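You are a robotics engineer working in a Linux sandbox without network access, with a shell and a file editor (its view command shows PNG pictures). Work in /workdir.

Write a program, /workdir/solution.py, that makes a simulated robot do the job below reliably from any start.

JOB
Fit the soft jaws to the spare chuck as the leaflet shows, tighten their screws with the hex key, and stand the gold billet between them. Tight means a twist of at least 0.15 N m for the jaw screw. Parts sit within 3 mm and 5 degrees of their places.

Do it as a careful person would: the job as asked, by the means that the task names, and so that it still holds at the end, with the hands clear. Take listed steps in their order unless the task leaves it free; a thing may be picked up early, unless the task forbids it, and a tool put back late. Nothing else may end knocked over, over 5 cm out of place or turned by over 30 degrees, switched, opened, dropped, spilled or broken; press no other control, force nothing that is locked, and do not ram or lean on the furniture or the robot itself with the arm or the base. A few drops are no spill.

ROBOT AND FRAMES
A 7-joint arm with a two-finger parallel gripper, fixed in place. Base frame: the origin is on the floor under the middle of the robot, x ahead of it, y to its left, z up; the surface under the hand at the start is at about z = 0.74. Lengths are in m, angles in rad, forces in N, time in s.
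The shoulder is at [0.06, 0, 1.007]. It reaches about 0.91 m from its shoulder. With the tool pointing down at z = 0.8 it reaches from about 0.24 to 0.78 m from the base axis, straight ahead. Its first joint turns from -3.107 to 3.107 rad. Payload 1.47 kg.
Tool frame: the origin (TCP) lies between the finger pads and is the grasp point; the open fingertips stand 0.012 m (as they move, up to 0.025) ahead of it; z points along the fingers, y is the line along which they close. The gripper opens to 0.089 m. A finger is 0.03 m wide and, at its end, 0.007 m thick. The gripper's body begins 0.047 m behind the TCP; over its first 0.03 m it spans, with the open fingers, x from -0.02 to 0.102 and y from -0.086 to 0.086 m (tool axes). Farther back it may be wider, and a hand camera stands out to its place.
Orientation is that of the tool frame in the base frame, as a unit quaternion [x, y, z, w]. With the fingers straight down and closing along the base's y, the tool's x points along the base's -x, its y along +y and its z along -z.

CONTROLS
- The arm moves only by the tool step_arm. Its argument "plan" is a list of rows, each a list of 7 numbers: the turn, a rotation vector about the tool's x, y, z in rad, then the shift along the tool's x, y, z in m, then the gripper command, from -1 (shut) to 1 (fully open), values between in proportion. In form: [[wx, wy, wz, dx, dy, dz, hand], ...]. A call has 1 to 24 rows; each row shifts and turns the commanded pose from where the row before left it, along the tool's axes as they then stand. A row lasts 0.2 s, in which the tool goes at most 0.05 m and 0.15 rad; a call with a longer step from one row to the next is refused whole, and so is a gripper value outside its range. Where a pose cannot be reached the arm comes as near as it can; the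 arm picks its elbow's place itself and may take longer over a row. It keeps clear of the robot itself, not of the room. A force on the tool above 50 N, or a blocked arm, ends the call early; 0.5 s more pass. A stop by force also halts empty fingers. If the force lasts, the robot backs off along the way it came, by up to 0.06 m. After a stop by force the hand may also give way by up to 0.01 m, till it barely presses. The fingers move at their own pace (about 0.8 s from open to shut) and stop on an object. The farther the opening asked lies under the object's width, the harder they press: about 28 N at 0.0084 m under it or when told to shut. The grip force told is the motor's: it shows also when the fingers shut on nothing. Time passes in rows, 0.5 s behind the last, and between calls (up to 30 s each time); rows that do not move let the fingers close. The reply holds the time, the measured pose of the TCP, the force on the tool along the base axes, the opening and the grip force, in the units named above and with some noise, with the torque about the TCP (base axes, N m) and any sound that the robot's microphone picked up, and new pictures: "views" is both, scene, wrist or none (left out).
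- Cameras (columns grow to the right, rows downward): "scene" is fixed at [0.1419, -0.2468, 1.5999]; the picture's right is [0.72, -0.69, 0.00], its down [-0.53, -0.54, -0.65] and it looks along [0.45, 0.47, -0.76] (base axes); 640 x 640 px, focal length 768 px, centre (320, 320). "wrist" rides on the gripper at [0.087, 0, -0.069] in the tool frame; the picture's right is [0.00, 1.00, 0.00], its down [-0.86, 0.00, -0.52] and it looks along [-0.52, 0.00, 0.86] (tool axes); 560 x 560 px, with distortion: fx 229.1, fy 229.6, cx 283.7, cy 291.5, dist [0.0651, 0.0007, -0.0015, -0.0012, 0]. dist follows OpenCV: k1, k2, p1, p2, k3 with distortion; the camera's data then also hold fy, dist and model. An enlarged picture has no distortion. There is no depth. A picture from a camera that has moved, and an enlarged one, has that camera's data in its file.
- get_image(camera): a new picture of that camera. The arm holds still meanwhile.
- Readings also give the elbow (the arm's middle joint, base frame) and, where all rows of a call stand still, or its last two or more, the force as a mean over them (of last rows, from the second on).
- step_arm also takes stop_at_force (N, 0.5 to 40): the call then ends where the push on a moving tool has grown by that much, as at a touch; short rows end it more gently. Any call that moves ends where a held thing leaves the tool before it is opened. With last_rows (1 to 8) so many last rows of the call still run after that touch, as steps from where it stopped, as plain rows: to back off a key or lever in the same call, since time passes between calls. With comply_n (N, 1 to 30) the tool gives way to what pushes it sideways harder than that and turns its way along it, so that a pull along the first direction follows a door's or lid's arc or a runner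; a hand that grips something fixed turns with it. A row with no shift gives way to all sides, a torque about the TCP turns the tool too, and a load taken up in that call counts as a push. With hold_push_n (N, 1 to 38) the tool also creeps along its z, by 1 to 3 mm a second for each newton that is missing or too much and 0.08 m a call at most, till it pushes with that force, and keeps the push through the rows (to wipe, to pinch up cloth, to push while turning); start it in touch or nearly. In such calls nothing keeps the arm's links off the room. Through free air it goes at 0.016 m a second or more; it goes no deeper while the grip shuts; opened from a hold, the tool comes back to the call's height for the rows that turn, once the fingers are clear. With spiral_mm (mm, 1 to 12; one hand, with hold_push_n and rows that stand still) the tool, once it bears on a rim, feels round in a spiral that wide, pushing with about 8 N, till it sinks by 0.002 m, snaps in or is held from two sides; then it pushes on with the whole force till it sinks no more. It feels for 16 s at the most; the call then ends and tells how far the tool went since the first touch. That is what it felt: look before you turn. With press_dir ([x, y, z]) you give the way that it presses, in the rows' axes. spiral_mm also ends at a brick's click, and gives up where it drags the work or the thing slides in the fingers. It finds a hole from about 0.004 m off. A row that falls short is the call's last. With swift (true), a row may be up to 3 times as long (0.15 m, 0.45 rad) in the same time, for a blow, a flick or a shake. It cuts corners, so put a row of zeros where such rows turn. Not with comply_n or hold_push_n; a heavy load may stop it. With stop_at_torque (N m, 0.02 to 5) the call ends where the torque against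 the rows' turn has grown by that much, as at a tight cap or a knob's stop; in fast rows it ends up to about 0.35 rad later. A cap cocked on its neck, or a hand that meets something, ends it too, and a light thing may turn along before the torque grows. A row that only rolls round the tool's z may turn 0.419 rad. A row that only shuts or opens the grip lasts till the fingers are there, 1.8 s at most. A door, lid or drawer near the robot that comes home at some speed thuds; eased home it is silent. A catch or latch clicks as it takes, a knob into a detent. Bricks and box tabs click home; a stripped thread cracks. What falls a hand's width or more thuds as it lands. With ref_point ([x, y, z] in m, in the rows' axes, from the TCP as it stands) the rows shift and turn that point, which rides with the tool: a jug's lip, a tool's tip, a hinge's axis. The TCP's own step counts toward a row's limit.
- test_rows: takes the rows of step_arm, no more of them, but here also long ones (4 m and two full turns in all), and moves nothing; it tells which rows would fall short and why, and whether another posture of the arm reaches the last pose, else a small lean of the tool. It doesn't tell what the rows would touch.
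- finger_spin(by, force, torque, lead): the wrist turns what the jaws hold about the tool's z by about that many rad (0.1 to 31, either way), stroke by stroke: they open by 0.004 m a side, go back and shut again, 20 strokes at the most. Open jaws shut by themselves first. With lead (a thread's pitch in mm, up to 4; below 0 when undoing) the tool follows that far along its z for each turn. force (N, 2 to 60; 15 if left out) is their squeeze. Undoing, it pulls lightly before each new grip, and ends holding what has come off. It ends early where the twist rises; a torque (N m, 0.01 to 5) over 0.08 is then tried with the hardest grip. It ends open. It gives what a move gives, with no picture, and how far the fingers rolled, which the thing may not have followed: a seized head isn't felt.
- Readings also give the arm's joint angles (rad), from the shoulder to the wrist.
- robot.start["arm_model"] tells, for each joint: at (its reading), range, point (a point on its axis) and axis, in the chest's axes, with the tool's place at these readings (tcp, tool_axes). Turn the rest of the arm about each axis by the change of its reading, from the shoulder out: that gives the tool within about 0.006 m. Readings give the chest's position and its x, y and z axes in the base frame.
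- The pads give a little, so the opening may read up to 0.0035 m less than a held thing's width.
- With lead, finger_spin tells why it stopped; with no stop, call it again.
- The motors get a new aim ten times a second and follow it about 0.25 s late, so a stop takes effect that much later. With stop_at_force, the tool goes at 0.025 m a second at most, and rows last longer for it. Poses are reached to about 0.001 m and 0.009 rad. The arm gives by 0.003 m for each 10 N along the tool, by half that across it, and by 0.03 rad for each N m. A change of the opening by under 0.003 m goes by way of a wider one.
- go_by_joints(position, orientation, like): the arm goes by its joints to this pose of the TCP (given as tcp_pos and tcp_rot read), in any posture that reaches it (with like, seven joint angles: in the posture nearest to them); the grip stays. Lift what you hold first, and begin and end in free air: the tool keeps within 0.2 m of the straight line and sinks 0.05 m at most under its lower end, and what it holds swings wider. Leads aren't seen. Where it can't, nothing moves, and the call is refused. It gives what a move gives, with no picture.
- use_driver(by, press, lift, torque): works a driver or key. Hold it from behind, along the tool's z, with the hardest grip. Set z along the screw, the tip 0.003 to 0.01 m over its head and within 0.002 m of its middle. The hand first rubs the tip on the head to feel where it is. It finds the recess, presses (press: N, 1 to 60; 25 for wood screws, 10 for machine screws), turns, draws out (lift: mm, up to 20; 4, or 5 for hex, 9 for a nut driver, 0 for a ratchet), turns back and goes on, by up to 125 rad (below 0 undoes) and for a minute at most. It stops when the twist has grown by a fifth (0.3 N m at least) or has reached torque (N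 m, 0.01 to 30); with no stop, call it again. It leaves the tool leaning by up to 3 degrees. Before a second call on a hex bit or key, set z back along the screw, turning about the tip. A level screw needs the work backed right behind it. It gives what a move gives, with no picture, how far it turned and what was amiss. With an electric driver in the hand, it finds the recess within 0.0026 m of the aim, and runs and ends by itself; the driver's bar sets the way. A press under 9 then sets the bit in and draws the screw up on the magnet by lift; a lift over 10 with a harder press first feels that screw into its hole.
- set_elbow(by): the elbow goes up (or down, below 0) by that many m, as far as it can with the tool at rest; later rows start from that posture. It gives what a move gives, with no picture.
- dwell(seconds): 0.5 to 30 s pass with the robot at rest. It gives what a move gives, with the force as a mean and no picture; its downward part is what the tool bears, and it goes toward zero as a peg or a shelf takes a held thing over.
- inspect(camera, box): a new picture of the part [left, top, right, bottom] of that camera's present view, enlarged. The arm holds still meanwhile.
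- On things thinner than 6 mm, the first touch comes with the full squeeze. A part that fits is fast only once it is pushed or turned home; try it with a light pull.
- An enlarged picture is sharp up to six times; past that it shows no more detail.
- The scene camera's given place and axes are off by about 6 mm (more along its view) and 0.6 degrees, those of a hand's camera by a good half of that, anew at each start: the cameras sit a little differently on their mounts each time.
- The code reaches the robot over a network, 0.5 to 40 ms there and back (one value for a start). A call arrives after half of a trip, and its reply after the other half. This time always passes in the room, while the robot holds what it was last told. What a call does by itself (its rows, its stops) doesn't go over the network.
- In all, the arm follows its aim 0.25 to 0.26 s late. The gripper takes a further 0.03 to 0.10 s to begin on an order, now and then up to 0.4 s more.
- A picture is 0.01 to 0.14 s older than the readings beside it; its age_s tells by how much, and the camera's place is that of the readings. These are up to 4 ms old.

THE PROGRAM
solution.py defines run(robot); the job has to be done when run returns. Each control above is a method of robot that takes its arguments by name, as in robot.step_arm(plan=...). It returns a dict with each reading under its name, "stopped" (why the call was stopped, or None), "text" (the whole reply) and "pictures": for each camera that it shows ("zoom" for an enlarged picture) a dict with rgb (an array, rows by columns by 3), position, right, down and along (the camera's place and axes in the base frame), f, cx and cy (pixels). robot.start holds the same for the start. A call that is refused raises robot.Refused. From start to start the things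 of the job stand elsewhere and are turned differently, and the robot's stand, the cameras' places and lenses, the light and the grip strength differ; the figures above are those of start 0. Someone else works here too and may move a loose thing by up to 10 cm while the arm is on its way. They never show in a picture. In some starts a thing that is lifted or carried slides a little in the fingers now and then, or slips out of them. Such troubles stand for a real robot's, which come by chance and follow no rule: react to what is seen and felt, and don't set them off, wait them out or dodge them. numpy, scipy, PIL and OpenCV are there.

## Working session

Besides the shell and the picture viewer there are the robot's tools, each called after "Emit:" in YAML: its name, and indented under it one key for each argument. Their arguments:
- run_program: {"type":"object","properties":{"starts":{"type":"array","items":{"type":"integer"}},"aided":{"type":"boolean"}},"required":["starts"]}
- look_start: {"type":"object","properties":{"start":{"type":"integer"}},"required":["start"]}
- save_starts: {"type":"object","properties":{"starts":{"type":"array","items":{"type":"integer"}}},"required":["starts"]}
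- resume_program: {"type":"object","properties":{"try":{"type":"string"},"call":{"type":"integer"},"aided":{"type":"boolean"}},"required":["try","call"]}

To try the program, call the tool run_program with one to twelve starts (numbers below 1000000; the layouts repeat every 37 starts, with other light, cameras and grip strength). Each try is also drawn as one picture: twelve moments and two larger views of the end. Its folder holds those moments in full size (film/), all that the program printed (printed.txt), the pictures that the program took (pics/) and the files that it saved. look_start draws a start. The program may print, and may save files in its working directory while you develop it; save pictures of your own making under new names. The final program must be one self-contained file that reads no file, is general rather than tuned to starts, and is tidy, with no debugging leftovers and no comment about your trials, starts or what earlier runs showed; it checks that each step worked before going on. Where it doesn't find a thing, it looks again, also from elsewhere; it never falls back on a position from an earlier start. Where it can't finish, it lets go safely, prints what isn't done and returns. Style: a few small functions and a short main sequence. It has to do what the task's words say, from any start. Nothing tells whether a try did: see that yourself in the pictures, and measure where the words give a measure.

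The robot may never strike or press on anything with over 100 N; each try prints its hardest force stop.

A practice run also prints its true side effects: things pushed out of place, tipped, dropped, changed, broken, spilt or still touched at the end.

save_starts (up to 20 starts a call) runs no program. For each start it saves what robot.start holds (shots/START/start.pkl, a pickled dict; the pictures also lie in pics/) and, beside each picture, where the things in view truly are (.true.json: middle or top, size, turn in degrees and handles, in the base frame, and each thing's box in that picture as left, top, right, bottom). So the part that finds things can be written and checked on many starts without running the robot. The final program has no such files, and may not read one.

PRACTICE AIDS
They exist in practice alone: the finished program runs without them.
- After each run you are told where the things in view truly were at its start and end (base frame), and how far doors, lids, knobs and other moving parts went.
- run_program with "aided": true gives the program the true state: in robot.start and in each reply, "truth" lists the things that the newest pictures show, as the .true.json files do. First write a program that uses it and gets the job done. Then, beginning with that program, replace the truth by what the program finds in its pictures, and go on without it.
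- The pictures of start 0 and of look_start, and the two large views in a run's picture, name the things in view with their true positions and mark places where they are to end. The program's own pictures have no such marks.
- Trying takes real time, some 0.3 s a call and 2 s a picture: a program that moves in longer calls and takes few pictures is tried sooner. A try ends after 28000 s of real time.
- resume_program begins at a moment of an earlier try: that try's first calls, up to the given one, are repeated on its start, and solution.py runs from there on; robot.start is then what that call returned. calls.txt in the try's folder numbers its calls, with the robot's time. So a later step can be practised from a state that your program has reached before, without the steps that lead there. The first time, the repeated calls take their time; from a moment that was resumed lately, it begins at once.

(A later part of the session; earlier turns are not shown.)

```bash
cd /workdir; cat src/a_geometry.py src/b_arm.py src/c_vision.py
```

```text
"""Fit the soft jaws to the spare chuck, tighten their screws and stand the billet between them.

The things are found by laying the outlines of their shapes on the hand camera's pictures. In the leaflet's order,
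the drive keys, soft jaws and screws are seated by touch and checked by sight, each screw is run down with the hex key
until the twist rises, the hex key goes back to its holder, and the billet is stood on the jaws' steps. Whatever has
moved or fallen is looked for and taken up anew. The main sequence is at the end of the file.
"""
from contextlib import suppress
from dataclasses import dataclass, replace
from functools import cached_property
from itertools import product

import cv2
import numpy as np
from numpy.linalg import inv, norm
from scipy.ndimage import gaussian_filter1d
from scipy.optimize import least_squares
from scipy.spatial import ConvexHull
from scipy.spatial.transform import Rotation


class Retry(Exception):
    """A step went wrong in a way that a fresh look may put right."""


# ---------------------------------------------------------------- geometry

def turn(vector):
    return Rotation.from_rotvec(vector).as_matrix()


def frame(position=(0, 0, 0), axes=np.eye(3)):
    """A pose, or a stack of poses for a stack of positions."""
    pose = np.tile(np.eye(4), np.shape(position)[:-1] + (1, 1))
    pose[..., :3, :3], pose[..., :3, 3] = axes, position
    return pose


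def upright(x=0.0, y=0.0, z=0.0, yaw=0.0):
    return frame([x, y, z], turn([0, 0, yaw]))


def screwed(shift=(0, 0, 0), rotation=(0, 0, 0)):
    return frame(shift, turn(rotation))


def raised(pose, height):
    return frame([0, 0, height]) @ pose


def carry(pose, points):
    """Points in a pose's frame, in the outer frame; for a stack of poses, a stack of them."""
    origin = pose[:3, 3] if pose.ndim == 2 else pose[:, None, :3, 3]
    return np.asarray(points) @ np.swapaxes(pose[..., :3, :3], -1, -2) + origin


def heading(pose):
    return np.arctan2(pose[1, 0], pose[0, 0])


def apart(a, b):
    """Distance and angle between two poses."""
    return norm(a[:3, 3] - b[:3, 3]), Rotation.from_matrix(a[:3, :3].T @ b[:3, :3]).magnitude()


def pointing_down(yaw, tilt=0.0):
    """Tool axes with the camera towards yaw; a positive tilt lifts the camera."""
    return turn([0, 0, yaw]) @ np.diag([1.0, -1, -1]) @ turn([0, tilt, 0])


def rod(radius, z0, z1, x=0.0, count=32):
    a = np.arange(count) * 2 * np.pi / count
    return np.array([[x + radius * np.cos(t), radius * np.sin(t), z] for z in (z0, z1) for t in a])


def block(x0, x1, half, z0, z1, bevel=0.0):
    return np.array([[x + sx * bevel * (k != 0), sy * (half - bevel * (k != 1)), z + sz * bevel * (k != 2)]
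                     for x, sx in ((x0, 1), (x1, -1)) for sy in (-1, 1) for z, sz in ((z0, 1), (z1, -1))
                     for k in range(3)])


def lattice(low, high, spacing):
    """Points on the faces of a box."""
    lines = [np.linspace(a, b, int(np.ceil(abs(b - a) / spacing)) + 1) for a, b in zip(low, high)]
    points = np.stack(np.meshgrid(*lines), -1).reshape(-1, 3)
    return points[((points == low) | (points == high)).any(1)]


# ---------------------------------------------------------------- the arm

SHOULDER = np.array([0.06, 0.0, 1.007])
REACH = 0.645
FLANGE = 0.2468
TWIST = 2.8
OPEN = 0.089


def fingertip(gap):
    """How far the fingertips stand ahead of the TCP at this opening."""
    return np.sqrt(0.055 ** 2 - (gap / 2 - 0.0085) ** 2) - 0.030


def to_polar(poses):
    """Bearing, radius, height, twist and the two parts of the lean of tool poses, as seen from the shoulder."""
    x, y, z = (poses[:, :3, 3] - SHOULDER * [1, 1, 0]).T
    bearing = np.arctan2(y, x)
    axes = turn(np.outer(-bearing, [0, 0, 1])) @ poses[:, :3, :3]
    hinge = np.cross([0, 0, -1], axes[:, :, 2])
    lean = hinge / np.sinc(np.arccos(np.clip(-axes[:, 2, 2], -0.99, 1)) / np.pi)[:, None]
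    level = turn(-lean) @ axes
    return np.c_[bearing, np.hypot(x, y), z, np.arctan2(level[:, 1, 0], level[:, 0, 0]), lean[:, :2]]


def from_polar(row):
    bearing, radius, z, twist, *lean = row
    return upright(*SHOULDER[:2], 0, bearing) @ frame([radius, 0, z], turn([*lean, 0]) @ pointing_down(twist))


def wrists(poses):
    """Where the arm's wrist is at these tool poses, as seen from the shoulder."""
    along = poses[:, :3, 2]
    flange = poses[:, :3, 3] - FLANGE * along - SHOULDER
    across = flange - along * (flange * along).sum(1, keepdims=True)
    return flange - 0.076 * across / norm(across, axis=1, keepdims=True)


def bends(poses):
    """How far the tool points under the line of the forearm. Near zero, small moves swing the joints widely."""
    wrist = wrists(poses)
    span = norm(wrist, axis=1)
    slope = np.arcsin(wrist[:, 2] / span) - np.arccos(np.minimum((span ** 2 + 0.0347) / (0.7024 * span), 1)) - 0.2225
    outward = (poses[:, :2, 2] * wrist[:, :2]).sum(1) / norm(wrist[:, :2], axis=1)
    return slope - np.arctan2(poses[:, 2, 2], outward)


def reachable(poses):
    _, radius, _, twist, roll, _ = to_polar(poses).T
    return ((norm(wrists(poses), axis=1) < REACH) & (radius > 0.22) & (bends(poses) > 0.15)
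            & (np.abs(twist) < TWIST - np.abs(roll) / 2))


def bearing_of(point):
    return np.arctan2(point[1] - SHOULDER[1], point[0] - SHOULDER[0])


def fingers(gap, shut):
    """Points on each finger as the hand closes from gap to shut."""
    y, tip = gap / 2, fingertip(shut)
    finger = np.r_[lattice((-0.015, y, tip - 0.012), (0.015, y + 0.007, tip), 0.0076),
                   lattice((-0.015, y, tip - 0.030), (0.015, y + 0.007, tip - 0.020), 0.015),
                   lattice((-0.011, y + 0.018, tip - 0.030), (0.011, y + 0.018, tip - 0.015), 0.011),
                   lattice((-0.018, y + 0.008, tip - 0.050), (0.018, y + 0.020, tip - 0.038), 0.018)]
    return [finger, finger * [1, -1, 1]]


def hand_shape(gap, shut):
    """Points on the whole hand, and how far each is to stay from other things."""
    y = gap / 2
    knuckles = list(product((-0.008, 0.008), (-y - 0.042, -y - 0.03, y + 0.03, y + 0.042), [fingertip(shut) - 0.052]))
    pair = np.vstack([*fingers(gap, shut), knuckles])
    body = np.r_[lattice((-0.02, -y - 0.042, -0.077), (0.02, y + 0.042, -0.047), 0.03),
                 lattice((0.065, -0.025, -0.105), (0.108, 0.025, -0.047), 0.025),
                 lattice((-0.04, -0.065, -0.15), (0.04, 0.065, -0.08), 0.04),
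                 lattice((-0.068, -0.03, -0.15), (-0.06, 0.03, -0.095), 0.03),
                 lattice((-0.045, -0.045, -0.24), (0.045, 0.045, -0.19), 0.05)]
    return np.r_[pair, body, [[0, 0, -FLANGE]]], np.r_[np.full(len(pair), 0.0019), np.full(len(body), 0.005), 0.115]


def line(start, end, step):
    """Poses along the straight way from start to end, one for each row."""
    distance, angle = apart(start, end)
    count = int(max(distance / step, angle / 0.1)) + 1
    rotation = Rotation.from_matrix(start[:3, :3].T @ end[:3, :3]).as_rotvec()
    return [frame(start[:3, 3] + s * (end - start)[:3, 3], start[:3, :3] @ turn(s * rotation))
            for s in np.arange(1, count + 1) / count]


def sweep(corners, pace=1.0):
    """Poses along a way round the shoulder through these polar corners, one for each row."""
    path = []
    for a, b in zip(corners, corners[1:]):
        d = b - a
        length = norm([d[0] * max(a[1], b[1]), d[1], d[2]])
        count = int(max(length / 0.04, (abs(d[0]) + norm(d[3:])) / 0.125) / pace) + 1
        path += [from_polar(a + d * s / count) for s in range(1, count + 1)]


class Arm:
    """Keeps track of the measured pose, the commanded one from which the rows count, and the load in tool terms."""

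    def __init__(self, robot):
        self.robot, self.hand, self.mount, self.load = robot, 1.0, np.eye(4), None
        self.note(robot.start)
        self.aim = self.pose
        self.lens = robot.start["pictures"]["wrist"]
        self.camera = inv(self.pose) @ View(self.lens).pose

    def note(self, reply):
        self.reply, self.gap, self.joints = reply, reply["finger_gap"], reply["joint angles"]
        self.pose = frame(reply["tcp_pos"], Rotation.from_quat(reply["tcp_rot"]).as_matrix())
        if self.hand > -1 or self.gap < 0.003:
            self.load = None

    def act(self, control, **arguments):
        """Call a control that leaves the tool at a place of its own choosing."""
        self.note(getattr(self.robot, control)(**arguments))
        self.aim = self.pose

    def lift_elbow(self):
        """Bring the elbow back up if it has wandered to the side."""
        if abs(self.joints[2]) > 0.6:
            self.act("set_elbow", by=0.3)

    def askew(self):
        """Whether the joints have wandered far from the plain elbow-up posture."""
        return abs(self.joints[2]) > 1.0 or abs(self.joints[4]) > 2.0 or self.joints[5] < 0

    def polar(self):
        """The commanded pose in polar terms, with the twist on the side that the last joint is on."""
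        row = to_polar(self.aim[None])[0]
        row[3] += 2 * np.pi * np.round((-self.joints[6] - row[3]) / (2 * np.pi))
        return row

    def follow(self, path, **limits):
        """Go through these poses; False if the arm was stopped or fell short."""
        for first in range(0, len(path), 24):
            rows = []
            for pose in path[first:first + 24]:
                step, self.aim = inv(self.aim) @ pose, pose
                rows.append([*Rotation.from_matrix(step[:3, :3]).as_rotvec().tolist(), *step[:3, 3].tolist(), self.hand])
            self.note(self.robot.step_arm(plan=rows, **limits))
            if self.reply["stopped"] or "out of reach" in self.reply["text"] or apart(self.pose, self.aim)[0] > 0.03:
                self.aim = self.pose
                return False
        return True

    def move(self, pose, step=0.03, **limits):
        return self.follow(line(self.aim, pose, step), **limits)

    def settle(self, pose, within=0.0004):
        """Go to a pose and take out what the joints miss it by; False if the tool bears on something."""
        self.move(pose)
        for _ in range(12):
            if norm(self.reply["contact_force"]) > 7:
                return False
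            miss = (pose - self.pose)[:3, 3]
            twist = Rotation.from_matrix(self.pose[:3, :3].T @ pose[:3, :3]).as_rotvec()
            if norm(miss * [1, 1, 0.5]) < within and norm(twist) < 0.01:
                break
            self.move(frame(0.7 * miss) @ self.aim @ screwed(rotation=0.5 * twist))
        return True

    def grip(self, gap):
        self.hand = float(np.clip(2 * gap / OPEN - 1, -1, 1))
        self.note(self.robot.step_arm(plan=[[0, 0, 0, 0, 0, 0, self.hand]]))

    def photograph(self, box):
        self.note(self.robot.dwell(seconds=0.5))
        return View(self.robot.inspect(camera="wrist", box=box)["pictures"]["zoom"], self.mount)

    def look_at(self, points, margin):
        """An enlarged picture of these points and of a margin round them, blank where the fingers or the load are."""
        local = carry(inv(self.pose @ self.camera), points)
        pixels = local[:, :2] / local[:, 2:] * self.lens["f"] + [self.lens["cx"], self.lens["cy"]]
        edge = len(self.lens["rgb"]) - 1
        half = np.clip(np.ptp(pixels, axis=0).max() / 2 + margin * self.lens["f"] / local[:, 2].mean(), 46, edge / 2)
        middle = np.clip((pixels.min(0) + pixels.max(0)) / 2, half, edge - half)
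        view = self.photograph([int(v) for v in (*(middle - half), *(middle + half))])
        cargo = [carry(self.load.pose, self.load.kind.parts[0][0])] if self.load else []
        for corners in fingers(self.gap, self.gap) + cargo:
            view.blank(carry(self.pose, corners))
        return view

    def viewpoint(self, point, axes, distance):
        """The tool pose from which the camera has this point ahead of the fingers, at this distance."""
        return frame(point - axes @ (self.camera[:3, 3] + distance * np.array([-0.22, 0, 0.975])), axes)


# ---------------------------------------------------------------- seeing

CHANCE = np.random.default_rng(0)


class View:
    """A picture without distortion, and the camera that took it."""

    def __init__(self, picture, mount=np.eye(4)):
        self.rgb = cv2.GaussianBlur(picture["rgb"].astype(np.float32), (0, 0), 0.7)
        axes = np.stack([picture["right"], picture["down"], picture["along"]], 1)
        self.told = frame(picture["position"], Rotation.from_matrix(axes).as_matrix())
        self.pose = self.told @ mount
        self.focal, self.centre = picture["f"], np.array([picture["cx"], picture["cy"]])
        self.tints = {}

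    def project(self, points):
        local = (np.asarray(points) - self.pose[:3, 3]) @ self.pose[:3, :3]
        return local[..., :2] / np.maximum(local[..., 2:], 0.001) * self.focal + self.centre

    def blank(self, corners):
        cv2.fillConvexPoly(self.rgb, cv2.convexHull(self.project(corners).astype(np.int32)), [np.nan] * 3)

    def point_at(self, pixel, z):
        ray = self.pose[:3, :3] @ [*(pixel - self.centre) / self.focal, 1]
        return self.pose[:3, 3] + ray * (z - self.pose[2, 3]) / ray[2]

    def grain(self, point):
        """Metres for each pixel at a point."""
        return max((point - self.pose[:3, 3]) @ self.pose[:3, 2], 0.02) / self.focal

    def tint(self, name):
        """A picture of ratios, so that its steps depend neither on brightness nor on colour cast."""
        if name not in self.tints:
            r, g, b = np.log(self.rgb + 12).transpose(2, 0, 1)
            light = (r + g + b) / 3
            self.tints[name] = {"dark": -light, "either": light, "gold": g - b, "red": r - g,
                                "steel": b - r + light / 2, "pale": b - r,
                                "blue": np.maximum(b - r, -0.15), "wood": 2 * (2 * r - g - b)}[name]
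        return self.tints[name]


def sample(image, pixels):
    pixels = (pixels - 0.5).astype(np.float32)
    return cv2.remap(image, pixels[..., 0], pixels[..., 1], cv2.INTER_LINEAR,
                     borderMode=cv2.BORDER_CONSTANT, borderValue=np.nan)


def rim(pixels, spacing):
    """Points along the hull of these pixels, as blends of them, and the outward normals there."""
    a = cv2.convexHull(pixels.astype(np.float32), returnPoints=False)[:, 0]
    b = np.roll(a, -1)
    length = norm(pixels[b] - pixels[a], axis=1) + 1e-9
    ends = np.cumsum(length)
    count = int(np.clip(ends[-1] / spacing, 16, 120))
    at = (np.arange(count) + 0.5) * ends[-1] / count
    side = np.searchsorted(ends, at)
    share = ((ends[side] - at) / length[side])[:, None]
    unit = np.eye(len(pixels))
    normal = ((pixels[b] - pixels[a]) / length[:, None])[side] @ [[0, -1], [1, 0]]
    return share * unit[a[side]] + (1 - share) * unit[b[side]], normal


def outlines(view, shapes, spacing=5.0):
    """For each convex shape (corners, tint) the part of its rim that borders on none of the others."""
    pixels = [view.project(corners) for corners, _ in shapes]
    rims = [rim(p, spacing) for p in pixels]
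    for k, (blend, normal) in enumerate(rims):
        free = np.ones(len(blend), bool)
        for j, (other, outward) in enumerate(rims):
            if j != k and "either" not in (shapes[k][1], shapes[j][1]):
                beyond = (blend @ pixels[k] + 1.5 * normal)[:, None] - other @ pixels[j]
                free &= (beyond * outward).sum(2).max(1) > 0
        if free.any():
            yield k, blend[free], normal[free]


def find_steps(view, tint, pixels, normal, reach):
    """Offset and strength of the sharpest step in a tint along each normal."""
    offsets = np.arange(-np.ceil(reach) - 3, np.ceil(reach) + 3.1, 0.5)
    tangent = normal @ [[0, 1], [-1, 0]]
    profile = np.mean([sample(view.tint(tint), (pixels + t * tangent)[:, None] + offsets[:, None] * normal[:, None])
                       for t in (-1.5, 0, 1.5)], 0)
    slope = np.nan_to_num(-2 * gaussian_filter1d(profile, 1.5, axis=1, order=1, mode="nearest", truncate=3))
    slope = np.abs(slope) if tint == "either" else slope
    liking = np.exp(-0.5 * (offsets / reach) ** 2) * (np.abs(offsets) <= reach + 0.5)
    best = np.clip(np.argmax(slope * liking, 1), 1, len(offsets) - 2)
    before, peak, after = (slope[np.arange(len(best)), best + d] for d in (-1, 0, 1))
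    shift = np.clip(0.5 * (after - before) / np.maximum(2 * peak - before - after, 1e-6), -1, 1)
    return offsets[best] + 0.5 * shift, peak


def fit(views, shapes_at, spread, reaches, mount_at=None):
    """The parameters that lay the outlines of shapes_at(x) on edges, and the share of those in view that finds one.

    The parameters start at zero and are expected within spread; mount_at(x) also lets the camera's mount vary.
    """
    spread = np.asarray(spread, float)

    def misses(x):
        for view in views if mount_at else ():
            view.pose = view.told @ mount_at(x)
        shapes = shapes_at(x)
        return np.concatenate([((view.project(blend @ shapes[k][0]) - edge) * normal).sum(1) * grain
                               for view, k, blend, normal, edge, grain in edges])

    x = np.zeros(len(spread))
    for reach in reaches:
        shapes, edges, weights, slack, in_view = shapes_at(x), [], [], [], []
        for view in views:
            for k, blend, normal in outlines(view, shapes):
                corners, tint = shapes[k]
                grain, pixels = view.grain(corners.mean(0)), view.project(blend @ corners)
                offset, strength = find_steps(view, tint, pixels, normal, max(reach / grain, 1.5))
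                edges.append((view, k, blend, normal, pixels + offset[:, None] * normal, grain))
                weights += list(np.clip((strength - 0.005) / 0.015, 0, 1))
                slack += [max(0.0005, grain)] * len(pixels)
                in_view += list(np.isfinite(sample(view.tint(tint), pixels[None])[0]))
        x = least_squares(lambda x: np.r_[misses(x) * weights, 0.0003 * x / spread], x, x_scale=spread,
                          loss="cauchy", f_scale=max(reach / 4, 0.00015), max_nfev=10).x
        share = np.mean((np.abs(misses(x)) < slack) * weights) / max(np.mean(in_view), 0.5)
    return x, share


def standing_out(view, shapes, width, moves=np.eye(4)[None], unseen=0.0):
    """How well each bit of the shapes' outline stands out, from -1 to 1, after each of these small moves."""
    scores = []
    for k, blend, normal in outlines(view, shapes, 8.0):
        corners, tint = shapes[k]
        pixels = view.project(carry(moves, blend @ corners))
        across = normal * max(width / view.grain(corners.mean(0)), 1.3)
        step = sample(view.tint(tint), pixels - across) - sample(view.tint(tint), pixels + across)
        scores.append(np.nan_to_num(np.tanh((np.abs(step) if tint == "either" else step) / 0.2), nan=unseen))
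    return np.hstack(scores)


def contrasts(views, thing, width=0.0015):
    return np.array([standing_out(view, thing.shapes(), width).mean() for view in views])


def search(views, candidates, span, width):
    """The candidate thing that stands out best when shifted by up to span."""
    steps = np.arange(-span, span + width / 2, width)
    shifts = np.array([[x, y, 0] for x in steps for y in steps])
    scores = np.array([sum(standing_out(view, thing.shapes(), width, frame(shifts), 0.4).mean(1) for view in views)
                       for thing in candidates])
    best, shift = np.unravel_index(scores.argmax(), scores.shape)
    return candidates[best].moved(*shifts[shift])


def refine(views, thing, reaches=(0.002, 0.001, 0.0005)):
    """The thing shifted and turned on its support to match the views, and the share of its outline that does."""
    x, share = fit(views, lambda x: thing.moved(x[0], x[1], 0, x[2]).shapes(), [0.005, 0.005, 0.2], reaches)
    return thing.moved(x[0], x[1], 0, x[2]), share


def evidence(views, thing, width=0.0007, moves=np.eye(4)[None]):
    """How much more of a thing's outline stands out in these views than not, after each of these small moves."""
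    shapes = thing.shapes()
    return sum((standing_out(view, shapes, width, moves, 0.25) - 0.35).sum(1) for view in views)


def tumble(views, things):
    """The best match in any pose, bred from these rough ones by ever smaller chance changes."""
    size = np.ptp(things[0].kind.corners, axis=0).max()
    for scale in np.geomspace(1, 0.08, 12):
        spread, width = scale * np.array([0.008] * 3 + [np.clip(0.02 / size, 0.25, 0.5)] * 3), max(0.003 * scale, 0.0007)
        for thing in things[:]:
            moves = thing.tips(CHANCE.normal(0, spread, (200, 6)))
            moves = moves[evidence(views, thing, width, moves).argsort()[-2:]]
            things = things + [Thing(thing.kind, move @ thing.pose) for move in moves]
        things = sorted(things, key=lambda thing: -evidence(views, thing, width)[0])[:8]
    best, shapes = things[0], things[0].shapes()
    x, _ = fit(views, lambda x: [(carry(best.tips(x[None])[0], corners), tint) for corners, tint in shapes],
               [0.003] * 3 + [0.1] * 3, (0.0015, 0.0007))
    return Thing(best.kind, best.tips(x[None])[0] @ best.pose)
```

```bash
cd /workdir; cat src/d_things.py src/e_edges.py src/f_find.py
```

```text
# ---------------------------------------------------------------- the things of the job

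BENCH_HEIGHT = 0.74
# Heights over the chuck's face and distances from its middle.
TABLE, MASTER_TOP, KEY_FOOT, STEP, JAW_TOP = -0.066, 0.014, 0.006, 0.028, 0.044
SCREW_LOOSE, SCREW_HOME = 0.0123, 0.0045
HOLE, POCKET, COUNTERBORE = 0.040, 0.063, 0.008
HOLE_FLOOR, RACK_HOLES = 0.006, (-0.046, 0, 0.046)


@dataclass(frozen=True, eq=False)
class Kind:
    """A sort of thing: convex parts in its own frame (z up, origin at its foot), each with the tint that marks it."""
    name: str
    parts: list
    turns: int = 1            # how many turns about z look alike; 0 if it is round
    holds: tuple = ()         # the boxes that the pads can take it by: two corners, and the turns of the closing line
    flips: bool = False       # whether its two ends look alike
    falls: tuple = ()         # turns that lay it on its other sides
    stand: object = None      # the kind of stand in whose hole it is kept
    holes: tuple = ()         # if it is such a stand, where along x its holes are

    @cached_property
    def corners(self):
        return np.vstack([corners for corners, _ in self.parts])

    @cached_property
    def skin(self):
        return np.vstack([lattice(corners.min(0), corners.max(0), 0.012) for corners, _ in self.parts])

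    @cached_property
    def height(self):
        return self.corners[:, 2].max()

    @cached_property
    def hulls(self):
        return [ConvexHull(corners) if tint == "steel" else None for corners, tint in self.parts]


@dataclass(frozen=True, eq=False)
class Thing:
    kind: Kind
    pose: np.ndarray
    sunk: float = 0.0         # how deep its foot is in a hole
    wobbly: bool = False      # whether that hole lets it lean

    def corners(self):
        return carry(self.pose, self.kind.corners)

    def middle(self):
        corners = self.corners()
        return (corners.min(0) + corners.max(0)) / 2

    def core(self):
        """The middle of its main part."""
        return carry(self.pose, self.kind.parts[0][0].mean(0))

    def stands_up(self):
        return self.pose[2, 2] > 0.98 or self.wobbly

    def plain(self):
        """Of the frames in which the thing looks the same, the one nearest to upright; lying, its top faces the robot."""
        pose = self.pose
        if self.kind.flips and pose[:3, 2] @ (SHOULDER + [0, 0, 3] - pose[:3, 3]) < 0:
            pose = pose @ screwed([0, 0, self.kind.height], [np.pi, 0, 0])
        if not self.kind.turns:
            pose = pose @ upright(yaw=np.arctan2(-pose[2, 1], -pose[2, 0]))
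        return replace(self, pose=pose)

    def moved(self, x, y, z=0.0, yaw=0.0):
        """The thing shifted and turned; of a wobbly one, only the top shifts."""
        if self.wobbly:
            height = 0.9 * self.kind.height
            return replace(self, pose=frame(self.pose[:3, 3], turn([-y / height, x / height, yaw]) @ self.pose[:3, :3]))
        pivot = self.middle()
        return replace(self, pose=upright(*pivot + [x, y, z], yaw) @ frame(-pivot) @ self.pose)

    def tips(self, changes):
        """The moves that shift and turn the thing so about its core."""
        return screwed(self.core() + changes[:, :3], changes[:, 3:]) @ frame(-self.core())

    def solids(self):
        for corners, _ in self.kind.parts:
            low, high = corners.min(0), corners.max(0)
            yield solid(self.pose @ frame((low + high) / 2), (high - low) / 2, rounded=self.kind.turns == 0)

    def shapes(self):
        """What a camera can make out. Bright steel mirrors the bench in all faces but the upper ones."""
        up = np.round(self.pose[2, :3] / np.abs(self.pose[2, :3]).max() * 0.501)
        shapes = []
        for (corners, tint), hull in zip(self.kind.parts, self.kind.hulls):
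            if hull:
                corners = corners[np.unique(hull.simplices[hull.equations[:, :3] @ up > 0.75])]
            if len(corners) and (tint != "either" or (corners @ up).min() >= (self.kind.corners @ up).max()):
                shapes.append((carry(self.pose, np.maximum(corners, [-1, -1, self.sunk or -1])), tint))
        if self.kind is SCREW and self.sunk > RACK.height:
            shapes.append((carry(self.pose, rod(COUNTERBORE, self.sunk, self.sunk)), "dark"))
        return shapes


def solid(pose, half, rounded=False):
    """A box, or an upright cylinder, as an obstacle."""
    return inv(pose), np.array(half), half[0] * rounded


def distances(points, solids, slack=0.0):
    """The distance of each point from each solid, zero inside; the solids count as wider by the slack."""
    into, half, radius = map(np.array, zip(*solids))
    half, radius = half + slack * norm(into[:, :3, :2], axis=2), radius + slack * (radius > 0)
    beyond = np.abs(np.tensordot(points, into[:, :3, :3], (-1, 2)) + into[:, :3, 3]) - half
    across = np.hypot(np.maximum(beyond[..., 0] + radius, 0), np.maximum(beyond[..., 1] + radius, 0)) - radius
    return np.hypot(np.maximum(across, 0), np.maximum(beyond[..., 2], 0))


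def resting(kind, point, rotation=(0, 0, 0)):
    """A thing of this kind, turned so, that rests with its middle over a point; upright, it is in its stand."""
    thing = Thing(kind, screwed(rotation=rotation))
    if kind.stand and not any(rotation):
        return Thing(kind, frame(point + np.array([0, 0, HOLE_FLOOR])), kind.stand.height - HOLE_FLOOR)
    return thing.moved(*point - np.array([*thing.middle()[:2], thing.corners()[:, 2].min()]))


def threefold(corners, tint):
    return [(carry(upright(yaw=k * 2 * np.pi / 3), corners), tint) for k in range(3)]


NOSE = np.array([[x, side * y, z] for x, y in ((-0.027, 0.008), (-0.017, 0.0146)) for side in (-1, 1) for z in (0, 0.014)])
CHUCK = Kind("chuck", threefold(block(0.0262, 0.0815, 0.014, 0, MASTER_TOP, 0.0008), "dark")
             + threefold(rod(0.0076, 0, 0, -0.058), "dark"), 3)
LEAFLET = Kind("leaflet", [(np.array([[x, y, x * 1.6] for x in (0, 0.08) for y in (-0.21, 0.21)]), "pale")])
RACK = Kind("screw rack", [(block(-0.07, 0.07, 0.025, 0, 0.028, 0.0015), "wood")]
            + [(rod(0.0044, 0.028, 0.028, x), "either") for x in RACK_HOLES], 2, holes=RACK_HOLES)
HOLDER = Kind("key holder", [(block(-0.032, 0.032, 0.032, 0, 0.040, 0.0015), "blue"),
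                             (rod(0.0044, 0.040, 0.040), "either")], 4, holes=(0,))
QUARTER = np.pi / 2
ALONG_X, ALONG_Y = [(0, 0, QUARTER), (0, 0, -QUARTER)], [(0, 0, 0), (0, 0, np.pi)]
ALONG_Z, ALL_ROUND = [(QUARTER, 0, 0), (-QUARTER, 0, 0)], [(0, 0, k * np.pi / 6) for k in range(12)]
KEY = Kind("drive key", [(block(-0.011, 0.011, 0.006, 0, 0.018, 0.0014), "gold")], 2, flips=True,
           holds=[((-0.011, -0.006, 0.002), (0.011, 0.006, 0.018), ALONG_Y + ALONG_X),
                  ((-0.011, -0.006, 0), (0.011, 0.006, 0.018), ALONG_Z)],
           falls=((QUARTER, 0, 0), (0, QUARTER, 0)))
JAW = Kind("soft jaw", [(block(-0.0167, 0.0397, 0.0147, 0, 0.030), "steel"), (NOSE, "steel"),
                        (rod(COUNTERBORE, 0.030, 0.030), "either"), (block(0.0115, 0.0345, 0.0065, 0, 0), "either")], 1,
           holds=[((-0.017, -0.015, 0.010), (0.040, 0.015, 0.030), ALONG_Y + ALONG_X),
                  ((-0.027, -0.008, 0), (0.040, 0.008, 0.014), ALONG_X),
                  ((-0.017, -0.015, 0), (0.040, 0.015, 0.030), ALONG_Z)],
           falls=((QUARTER, 0, 0), (-QUARTER, 0, 0), (np.pi, 0, 0), (0, QUARTER, 0)))
SCREW = Kind("screw", [(rod(0.0064, 0.035, 0.0428), "dark"), (rod(0.0039, 0, 0.035), "dark")], 0, stand=RACK,
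             holds=[((-0.0065, -0.0065, 0.035), (0.0065, 0.0065, 0.043), ALL_ROUND)], falls=((0, 1.5, 0),))
HEX_KEY = Kind("hex key", [(block(-0.04, 0.04, 0.009, 0.097, 0.116, 0.003), "red"),
                           (rod(0.0035, 0, 0.097, count=6), "dark")], 2, stand=HOLDER,
               holds=[((-0.04, -0.009, 0.097), (0.04, 0.009, 0.116), ALONG_Y + ALONG_X),
                      ((-0.0033, -0.003, 0.060), (0.0033, 0.003, 0.085), ALONG_X)],
               falls=((QUARTER, 0, 0), (0, QUARTER, 0), (np.pi, 0, 0)))
SHAFT = Kind("hex key", HEX_KEY.parts[1:], 0)
BILLET = Kind("billet", [(np.r_[rod(0.022, 0.001, 0.059), rod(0.021, 0, 0.060)], "gold")], 0, flips=True,
              holds=[((-0.022, -0.022, 0.030), (0.022, 0.022, 0.060), ALL_ROUND)], falls=((0, QUARTER, 0),))
STOCK = {HOLDER: 1, RACK: 1, HEX_KEY: 1, BILLET: 1, JAW: 3, KEY: 3, SCREW: 3}
# Distance from the chuck's middle, height of the foot, and how deep the thing engages there.
PLACES = {KEY: (POCKET, KEY_FOOT, 0.008), JAW: (HOLE, MASTER_TOP, 0.010),
          SCREW: (HOLE, SCREW_LOOSE, JAW_TOP - SCREW_LOOSE), BILLET: (0.0, STEP, JAW_TOP - STEP)}


# ---------------------------------------------------------------- steel on steel

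def creases(corners):
    """Bits of a convex part's edges: middle, extent and the normals of the faces on either side."""
    hull = ConvexHull(corners)
    for face, k in np.argwhere(hull.neighbors > np.arange(len(hull.neighbors))[:, None]):
        normals = hull.equations[[face, hull.neighbors[face, k]], :3]
        a, b = corners[np.delete(hull.simplices[face], k)]
        count = round(norm(b - a) / 0.012 + 0.4) if normals[0] @ normals[1] < 0.9 else 0
        yield from ((a + (s + 0.5) * (b - a) / count, (b - a) / count, *normals) for s in range(count))


def edge_field(view, smear):
    """The edges in a picture, faint or strong, as doubled directions that are smeared by so many pixels."""
    across, down = (cv2.Sobel(np.log(view.rgb + 12), -1, *order) for order in ((1, 0), (0, 1)))
    field = np.dstack([(down ** 2 - across ** 2).sum(2), -2 * (across * down).sum(2)])
    return cv2.GaussianBlur(np.nan_to_num(field / (norm(field, axis=2, keepdims=True) + 0.02)), (0, 0), smear) * smear


def alignment(view, wires, poses, smear):
    """For each pose, how much of the wires in sight lies along edges of the picture."""
    grain, scores = view.grain(poses[0, :3, 3]), []
    field = edge_field(view, max(smear / grain, 2))
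    for some in np.array_split(poses, len(poses) // 5000 + 1):
        middle, extent, *normals = (wires[:, k] @ some[:, :3, :3].transpose(0, 2, 1) for k in range(4))
        middle = middle + some[:, None, :3, 3]
        facing = np.maximum(*[((view.pose[:3, 3] - middle) * normal).sum(2) for normal in normals]) > 0
        pixels = view.project(middle)
        x, y = (view.project(middle + extent) - pixels).transpose(2, 0, 1)
        agreed = (np.nan_to_num(sample(field, pixels)) * np.dstack([x * x - y * y, 2 * x * y])).sum(2)
        scores.append((agreed * facing / (np.hypot(x, y) + 1e-6)).sum(1) * grain)
    return np.concatenate(scores)


def trace_jaw(bench, views):
    """The best match of a soft jaw that leans any way on the chuck, bred from chance poses, and its alignment."""
    def possible(poses):
        room = distances(poses[:, :3, 3], bench.solids()).min(1)
        return poses[(room > 0.008) & (room < 0.025)]

    core = JAW.parts[0][0].mean(0)
    parts = JAW.parts[0][0], NOSE, rod(COUNTERBORE, 0.0299, 0.03, count=8)
    wires = np.array([bit for part in parts for bit in creases(part - core)])
    twins = np.array([screwed(rotation=[k * QUARTER, 0, 0]) @ upright(yaw=yaw) for k in range(4) for yaw in (0, np.pi)])
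    spots = carry(bench.chuck, CHANCE.uniform([-0.075, -0.075, 0], [0.075, 0.075, 0.07], (250000, 3)))
    poses = possible(frame(spots, Rotation.random(len(spots), random_state=CHANCE).as_matrix()))
    for scale in np.geomspace(1, 0.1, 14):
        scores = np.mean([alignment(view, wires, poses, 0.004 * scale) for view in views], 0)
        poses = poses[np.argsort(-scores)]
        cells = np.round(np.c_[poses[:, :3, 3] / 0.012, np.abs(poses[:, :3, 0]) / 0.4] / scale)
        best = poses[np.sort(np.unique(cells, axis=0, return_index=True)[1])[:int(20 + 200 * scale ** 2)], None]
        changes = CHANCE.normal(0, scale * np.array([0.004] * 3 + [0.15] * 3), (60, 6))
        poses = possible((best @ np.r_[twins, screwed(changes[:, :3], changes[:, 3:])]).reshape(-1, 4, 4))
    return Thing(JAW, best[0, 0] @ frame(-core)), scores.max()


# ---------------------------------------------------------------- finding the chuck

def spot_chuck(view, height):
    """Where the chuck's pattern of dark jaws matches a picture best, and how well."""
    grid = np.stack(np.meshgrid(*[np.arange(-0.9, 0.9, 0.002)] * 2, [height]), -1)[:, :, 0] + SHOULDER * [1, 1, 0]
    plan = sample(view.tint("dark"), view.project(grid))
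    plan = np.nan_to_num(plan, nan=np.nanmedian(plan))
    x, y = np.meshgrid(*[np.arange(-30, 31) * 0.002] * 2)
    found = []
    for yaw in np.radians(np.arange(0, 120, 6)):
        dark = np.hypot(x, y) < 0.019
        for a in yaw + np.radians([0, 120, 240]):
            u, v = x * np.cos(a) + y * np.sin(a), y * np.cos(a) - x * np.sin(a)
            dark |= (u > 0.026) & (np.abs(v) < 0.015) | (np.hypot(u + 0.058, v) < 0.0075)
        match = cv2.matchTemplate(plan, cv2.GaussianBlur(dark.astype(np.float32), (0, 0), 1.2), cv2.TM_CCOEFF_NORMED)
        _, score, _, (column, row) = cv2.minMaxLoc(match)
        found.append((score, upright(*grid[row + 30, column + 30], yaw)))
    return max(found, key=lambda f: f[0])


def calibrate(views, chuck):
    """The chuck and the error of the camera's mount that fit these views together, and how well they do."""
    def mount_at(x):
        return screwed(x[:3], x[3:6])

    def misses(x):
        for view in views:
            view.pose = view.told @ mount_at(x)
        corners = chuck.moved(*x[6:]).corners()[::8]
        return np.r_[np.ravel([view.project(corners) for view in views]) - np.ravel(seen), 5 * x / spread]

    spread = np.array([0.004] * 3 + [0.006] * 3 + [0.01] * 3 + [0.1])
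    seen = [view.project(search([view], [chuck], 0.02, 0.002).corners()[::8]) for view in views]
    rough = least_squares(misses, np.zeros(10), x_scale=spread).x
    misses(rough)
    x, share = fit(views, lambda x: chuck.moved(*(rough + x)[6:]).shapes(), spread,
                   (0.003, 0.002, 0.001, 0.0005), lambda x: mount_at(rough + x))
    return chuck.moved(*(rough + x)[6:]), mount_at(rough + x), share


def study_chuck(arm, chuck):
    """Look at the chuck from several sides, and measure it and the camera's mount."""
    views = []
    for twist, tilt, distance, aside in ((0, 0.3, 0.3, 0), (-1.6, 0.2, 0.19, 0.08), (-1.6, 0.7, 0.19, 0),
                                         (-1.6, 0.1, 0.19, -0.06), (1.6, 0.1, 0.19, 0.06), (1.6, 0.7, 0.19, 0),
                                         (1.6, 0.2, 0.19, -0.08)):
        middle = chuck.pose[:3, 3]
        goal = arm.viewpoint(middle, pointing_down(bearing_of(middle) + twist, tilt), distance) @ frame([0, aside, 0])
        arm.follow(sweep([arm.polar(), to_polar(goal[None])[0]]))
        views.append(arm.look_at(chuck.corners(), 0.01 if views else 0.04))
        if len(views) == 1:
            chuck = search(views, [chuck.moved(0, 0, 0, yaw) for yaw in np.arange(-0.15, 0.16, 0.03)], 0.03, 0.002)
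    chuck, arm.mount, share = calibrate(views, chuck)
    return chuck, share


def tidy_posture(arm, bearing):
    """Draw the hand in, high over the bench, and bring the arm into its plain elbow-up posture."""
    now = arm.polar()
    arm.follow(sweep([now, np.array([now[0], 0.42, 1.1, now[3], 0, 0]), np.array([bearing, 0.42, 1.1, 0, 0, 0])]))
    if abs(arm.joints[2]) > 0.5 or arm.askew():
        with suppress(arm.robot.Refused):
            arm.act("go_by_joints", position=arm.reply["tcp_pos"], orientation=arm.reply["tcp_rot"],
                    like=[float(bearing), -0.2, 0, 1.8, 0, 1.4, 0])


def find_chuck(arm):
    """The chuck, measured closely, or None. If the arm hides it from the scene camera, the arm moves aside."""
    picture = arm.robot.start["pictures"]["scene"]
    for aside in (1.0, -1.0, 0.0, -2.0, 0.0):
        score, pose = spot_chuck(View(picture), BENCH_HEIGHT - TABLE + 0.006)
        if score > 0.65:
            tidy_posture(arm, bearing_of(pose[:3, 3]))
            chuck, share = study_chuck(arm, Thing(CHUCK, raised(pose, -0.006)))
            if share > 0.55:
                return chuck
        tidy_posture(arm, aside)
        picture = arm.robot.get_image(camera="scene")["pictures"]["scene"]
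```

```bash
cd /workdir; cat src/g_survey.py
```

```text
# ---------------------------------------------------------------- the bench

class Bench:
    """What is known of the bench. The chuck's x axis points away from the robot, towards the leaflet."""

    def __init__(self, chuck):
        away = bearing_of(chuck.pose[:3, 3])
        self.chuck = max((chuck.pose @ upright(yaw=k * 2 * np.pi / 3) for k in range(3)),
                         key=lambda pose: np.cos(heading(pose) - away))
        self.table = self.chuck[2, 3] + TABLE
        self.loose, self.fitted, self.tight, self.leaflet, self.snags = [], [], [], [], []
        self.handled, self.origin, self.key_yaw = set(), None, None
        self.fixed = [solid(self.chuck @ frame([0, 0, TABLE - 0.5]), [2, 2, 0.5]),
                      solid(self.chuck @ frame([0, 0, TABLE]), [0.091, 0.104, 0.013]),
                      *[solid(self.chuck @ frame([x, y, TABLE]), [0.008, 0.008, 0.020], rounded=True)
                        for x in (-0.076, 0.076) for y in (-0.088, 0.088)],
                      solid(self.chuck @ frame([0, 0, TABLE]), [0.085, 0.085, -TABLE], rounded=True),
                      *Thing(CHUCK, self.chuck).solids()]

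    def places(self, kind):
        """The places on the chuck that still lack a thing of this kind."""
        if kind not in PLACES:
            return []
        out, foot, sunk = PLACES[kind]
        places = [Thing(kind, self.chuck @ upright(yaw=k * 2 * np.pi / 3) @ frame([out, 0, foot]), sunk)
                  for k in range(STOCK[kind])]
        return [place for place in places
                if not any(thing.kind is kind and apart(thing.pose, place.pose)[0] < 0.02 for thing in self.fitted)]

    def missing(self, kind):
        return STOCK[kind] - sum(thing.kind is kind for thing in self.loose + self.fitted)

    def nearest(self, kind):
        """The loose things of a kind, the nearest first; while one lies on the chuck, the others wait."""
        things = [thing for thing in self.loose if thing.kind is kind]
        if not things:
            raise Retry(f"no loose {kind.name} is to be seen")
        on_chuck = [thing for thing in things if thing.middle()[2] > self.chuck[2, 3]]
        return sorted(on_chuck or things, key=lambda thing: norm(thing.middle() - SHOULDER))

    def holes(self, kind):
        """The floors of the holes in the stand of this kind."""
        return [carry(stand.pose, [x, 0, HOLE_FLOOR]) for stand in self.loose if stand.kind is kind for x in kind.holes]

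    def stand_of(self, thing):
        """The stand in which a thing is, or None."""
        stands = [stand for stand in self.loose if stand.kind.holes and thing.sunk]
        return next((stand for stand in stands if distances(thing.pose[:3, 3], stand.solids()).min() == 0), None)

    def bears(self, thing):
        """Whether a thing can rest like this: in a hole that takes it, or on something but not in it."""
        if thing.sunk:
            stand = self.stand_of(thing)
            return thing.pose[2, 3] > self.chuck[2, 3] or bool(stand and stand.kind is thing.kind.stand)
        skin, cores = carry(thing.pose, thing.kind.skin), np.array([thing.core(), thing.middle()])
        others = self.fixed if thing.kind.holes else self.solids()
        return distances(skin, others).min() < 0.005 and distances(cores, others).min(1).max() > 0

    def levels(self, thing):
        """The heights of the supports round a thing."""
        around = [thing.middle() + [x, y, 0] for x, y in product((-0.015, 0, 0.015), repeat=2)]
        plumbs = np.array([[[x, y, self.table + z] for z in np.arange(0.13, -0.001, -0.001)] for x, y, _ in around])
        inside = distances(plumbs, self.solids()).min(2) < 0.0002
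        return np.unique(plumbs[0, inside.argmax(1), 2])

    def solids(self, but=None):
        things = [thing for thing in self.loose + self.fitted if thing is not but]
        return self.fixed + self.leaflet + [s for thing in things for s in thing.solids()]

    def rivals(self, kind):
        """The known loose things whose room a thing of this kind cannot share."""
        return [thing for thing in self.loose if not (thing.sunk if kind.holes else thing.kind.holes)]

    def clearance(self, poses, points, margins, but=None, slack=0.0):
        """For each tool pose, how much room these points of the hand have to spare, up to 0.03 m."""
        solids, placed = self.solids(but), carry(poses, points)
        reach = norm(placed - placed.mean(0), axis=2).max(0) + margins + 0.03
        near = distances(placed.mean(0), solids, slack) < reach[:, None]
        solids = solids[:1] + [solids[k] for k in np.flatnonzero(near.any(0))]
        room = distances(placed[:, near.any(1)], solids, slack).min(2) - margins[near.any(1)]
        return room.min(1, initial=0.03)

    def ground(self, view, pixel, kind):
        """The height of the support that a pixel shows; None if it shows the leaflet or a rival of this kind."""
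        ray = np.linspace(view.point_at(pixel, self.table + 0.26), view.point_at(pixel, self.table - 0.0005), 261)
        rivals = [s for thing in self.rivals(kind) for s in thing.solids()]
        if distances(ray[:210 if kind in self.handled else None], self.leaflet).min() < 0.002:
            return None
        if rivals and distances(ray, rivals).min() < 0.002:
            return None
        supports = self.fixed + [s for thing in self.fitted for s in thing.solids()]
        return ray[np.argmax(distances(ray, supports).min(1) == 0), 2] + 0.0005


def find_leaflet(bench, views):
    """The leaflet's leaning face as an obstacle."""
    guess = Thing(LEAFLET, bench.chuck @ frame([0.15, 0, TABLE]))
    found = search(views[1:2], [guess.moved(0, 0, 0, yaw) for yaw in np.arange(-0.5, 0.5, 0.04)], 0.17, 0.006)
    found, _ = refine(views, found, (0.008, 0.003))
    return solid(found.pose @ screwed(rotation=[0, 0.558, 0]) @ frame([0.08, 0, 0.156]), [0.082, 0.213, 0.158])


def glow(view, kind, table):
    """How much the tint of this kind stands out round each pixel, at about its size, and that size in pixels."""
    corners, tint = kind.parts[0]
    size = np.sqrt(np.prod(np.sort(np.ptp(corners, axis=0))[1:])) / view.grain(view.point_at(view.centre, table))
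    image = np.nan_to_num(view.tint(tint) - np.nanmedian(view.tint(tint)))
    image = np.clip(image, 0, 0.4) if kind.holes else image
    return cv2.GaussianBlur(image, (0, 0), 0.35 * size) - cv2.GaussianBlur(image, (0, 0), 1.0 * size), size


def blobs(image, size):
    """The peaks of a glow, the highest first."""
    peaks = np.argwhere((image == cv2.dilate(image, np.ones((int(size) | 1,) * 2))) & (image > 0.05))
    return [peak[::-1] + 0.5 for peak in sorted(peaks, key=lambda peak: -image[tuple(peak)])]


def sightings(bench, views, kind):
    """View, pixel and height of the support for each blob of this kind; a fallen thing may lie higher than it seems."""
    glows = [glow(view, kind, bench.table) for view in views]
    for view, own in zip(views, glows):
        grounds = [(pixel, bench.ground(view, pixel, kind)) for pixel in blobs(*own)]
        for pixel, z in [(pixel, z) for pixel, z in grounds if z and ways_to_lie(bench, kind, z)][:8]:
            yield view, pixel, z
            ray = np.linspace(view.point_at(pixel, z), view.point_at(pixel, bench.chuck[2, 3] + 0.17), 100)
            agreed = sum(np.nan_to_num(sample(image, other.project(ray)[None])[0])
                         for other, (image, _) in zip(views, glows))
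            level = ray[agreed.argmax(), 2] - np.ptp(kind.parts[0][0], axis=0).min() / 2
            if kind in bench.handled and level > z + 0.015 and agreed.max() > 1.3 * agreed[0]:
                yield view, pixel, level


def guesses(bench, views, kind, pixel, ground):
    """For each way that a thing of this kind may lie on this ground, its best match near a pixel of the first view."""
    for rotation in ways_to_lie(bench, kind, ground):
        thing, slender = resting(kind, [0, 0, ground], rotation), kind is SCREW and any(rotation)
        mark = thing.middle() if slender else thing.shapes()[0][0].mean(0)
        thing = Thing(kind, frame(-mark) @ thing.pose, thing.sunk)
        size = 1.3 * kind.height if slender else np.ptp(kind.parts[0][0], axis=0).max()
        turns = 1 if any(rotation) and kind is not KEY else kind.turns
        turned = [replace(thing, pose=upright(*views[0].point_at(pixel, mark[2]), yaw) @ thing.pose)
                  for yaw in (np.arange(0, 2 * np.pi / turns, 0.17) if turns else [0])]
        found = search(views, turned, 0.36 * size, min(0.06 * size, 0.002 if slender else 1))
        yield from [found, found.moved(0, 0, 0, np.pi)] if slender else [found]


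def ways_to_lie(bench, kind, ground):
    standing = [(0, 0, 0)] if ground < bench.table + 0.002 or (kind in bench.handled and not kind.stand) else []
    return standing + list(kind.falls if kind in bench.handled else ())


def shows(views, thing, allowance=0.0):
    return contrasts(views, thing).max() + allowance > (0.8 if thing.kind is SCREW else 0.42 if thing.kind.holes else 0.62)


def spot(bench, views, kind):
    """The things of this kind in these views that lie clear of all things known so far, the clearest first.

    Of a kind that may have fallen, poor matches count too.
    """
    rough = [(view, guess) for view, pixel, z in sightings(bench, views, kind)
             for guess in guesses(bench, [view], kind, pixel, z)]
    rough.sort(key=lambda pair: -contrasts(pair[:1], pair[1], 0.003)[0])
    matches = [refine([view], guess, (0.003, 0.0015))[0] for view, guess in rough[:32]]
    things = []
    for thing in sorted(matches, key=lambda thing: -np.maximum(contrasts(views, thing) - 0.3, 0).sum()):
        taken = [s for other in bench.rivals(kind) + bench.fitted + things for s in other.solids()]
        free = not taken or distances(thing.middle(), taken).min() > 0.005
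        if free and (shows(views, thing, 0.3) if kind in bench.handled else shows(views, thing) and bench.bears(thing)):
            things.append(thing)
    return things


def close_views(arm, bench, thing):
    """Close pictures of a thing from two sides, with a free line of sight as far as there is one."""
    def hidden(pose):
        eye = carry(pose, arm.camera[:3, 3])
        return distances(np.linspace(eye, middle + 0.1 * (eye - middle), 50), bench.solids()).min() < 0.004

    middle, views = thing.middle(), []
    for side in (1, -1):
        poses = [arm.viewpoint(middle, pointing_down(bearing_of(middle) + side * twist, tilt), distance)
                 for twist, tilt in ((1.4, 0.7), (0.8, 0.7), (2.0, 0.6), (1.4, 0.45), (0.4, 0.8), (0.5, 1.0), (0.7, -0.2))
                 for distance in (0.24, 0.32)]
        if visit(arm, bench, np.array(sorted(poses, key=hidden))):
            views.append(arm.look_at(thing.corners(), max(0.025, 0.45 * thing.kind.height)))
    return views


def make_out(bench, views, stray):
    """How a stray thing lies: in a place on the chuck, flat on a support or, if that matches clearly better, leaning."""
    kind, ground = stray.kind, bench.table if stray.sunk else stray.corners()[:, 2].min()
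    mark = stray.shapes()[0][0].mean(0) if kind is not SCREW or stray.sunk else stray.middle()
    options = [guess for view in views for guess in guesses(bench, [view], kind, view.project(mark), ground)]
    for level in bench.levels(stray):
        options += guesses(bench, views, kind, views[0].project(mark + [0, 0, level - ground]), level)
    options += [place for place in bench.places(kind) if norm(place.middle() - stray.middle()) < 0.03]
    options = [refine(views, option, (0.003, 0.0015, 0.0007))[0] for option in options]
    leaning = tumble(views, options)
    leaning = leaning.moved(0, 0, max(bench.table - leaning.corners()[:, 2].min(), 0))
    return max(filter(bench.bears, options + [leaning]), default=None,
               key=lambda thing: evidence(views, thing)[0] * (0.75 if thing is leaning else 1))


def track_down(arm, bench, kind, strays):
    """Look closely at these strays, one by one, till all things of their kind are known again."""
    def note(thing):
        places = [place for place in bench.places(kind) if sits(thing, place)]
        bench.fitted += places
        bench.loose += [] if places else [thing]

    doubtful = {}
    for stray in strays:
        views = bench.missing(kind) and close_views(arm, bench, stray)
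        thing = views and make_out(bench, views, stray)
        if views: DEBUG("examine", arm, stray, thing, views, bench)
        clarity = contrasts(views, thing).mean() if thing else 0
        if clarity > (0.8 if kind is SCREW else 0.72):
            note(thing.plain())
        elif clarity > 0.6:
            doubtful[clarity] = thing.plain()
    views = kind is JAW and bench.missing(kind) and close_views(arm, bench, Thing(CHUCK, raised(bench.chuck, 0.03)))
    thing, aligned = trace_jaw(bench, views) if views else (None, 0)
    if views: DEBUG("traced", arm, thing, aligned, views, bench)
    if aligned > 0.45:
        note(thing)
    if doubtful and bench.missing(kind):
        note(doubtful[max(doubtful)])


def sits(thing, place):
    """Whether a thing is in a place, within 3 mm and 5 degrees."""
    turns = thing.kind.turns
    error = inv(place.pose) @ thing.pose
    return (norm(error[:3, 3]) < 0.003 and error[2, 2] > np.cos(0.087)
            and np.cos(turns * heading(error)) >= np.cos(turns * 0.087))


def overviews(arm, bench, places):
    """Pictures from high over these places of the bench."""
    for x, y in places:
        point = carry(bench.chuck, [x, y, TABLE])
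        ways = [(heading(bench.chuck), 0.35), *[(bearing_of(point), tilt) for tilt in (0.6, 0.85, 0, -0.3)]]
        if visit(arm, bench, np.array([arm.viewpoint(point, pointing_down(*way), 0.42) for way in ways])):
            yield arm.photograph([114, 5, 454, 345])


def survey(arm, bench):
    """Check the known things and find the others; where one stays missing, look from further places."""
    views = []
    for places in ([(0, 0.24), (0, 0), (0.1, -0.28), (-0.06, -0.26)],
                   [(0.1, -0.4), (-0.2, -0.42), (-0.22, 0), (-0.2, 0.42), (0.1, 0.38), (0.13, 0.05)]):
        views += overviews(arm, bench, places)
        bench.leaflet = bench.leaflet or [find_leaflet(bench, views)]
        DEBUG("survey", arm, bench, views)
        bench.loose = [thing for thing in bench.loose if not thing.kind.holes and shows(views, thing)]
        for kind in filter(bench.missing, sorted(STOCK, key=lambda kind: kind in bench.handled)):
            if kind in bench.handled:
                dropped_in = [place for place in bench.places(kind) if shows(views, place, 0.1)]
                track_down(arm, bench, kind, dropped_in + spot(bench, views, kind)[:4])
            else:
                bench.loose += spot(bench, views, kind)[:bench.missing(kind)]
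        if not any(map(bench.missing, STOCK)):
            return
```

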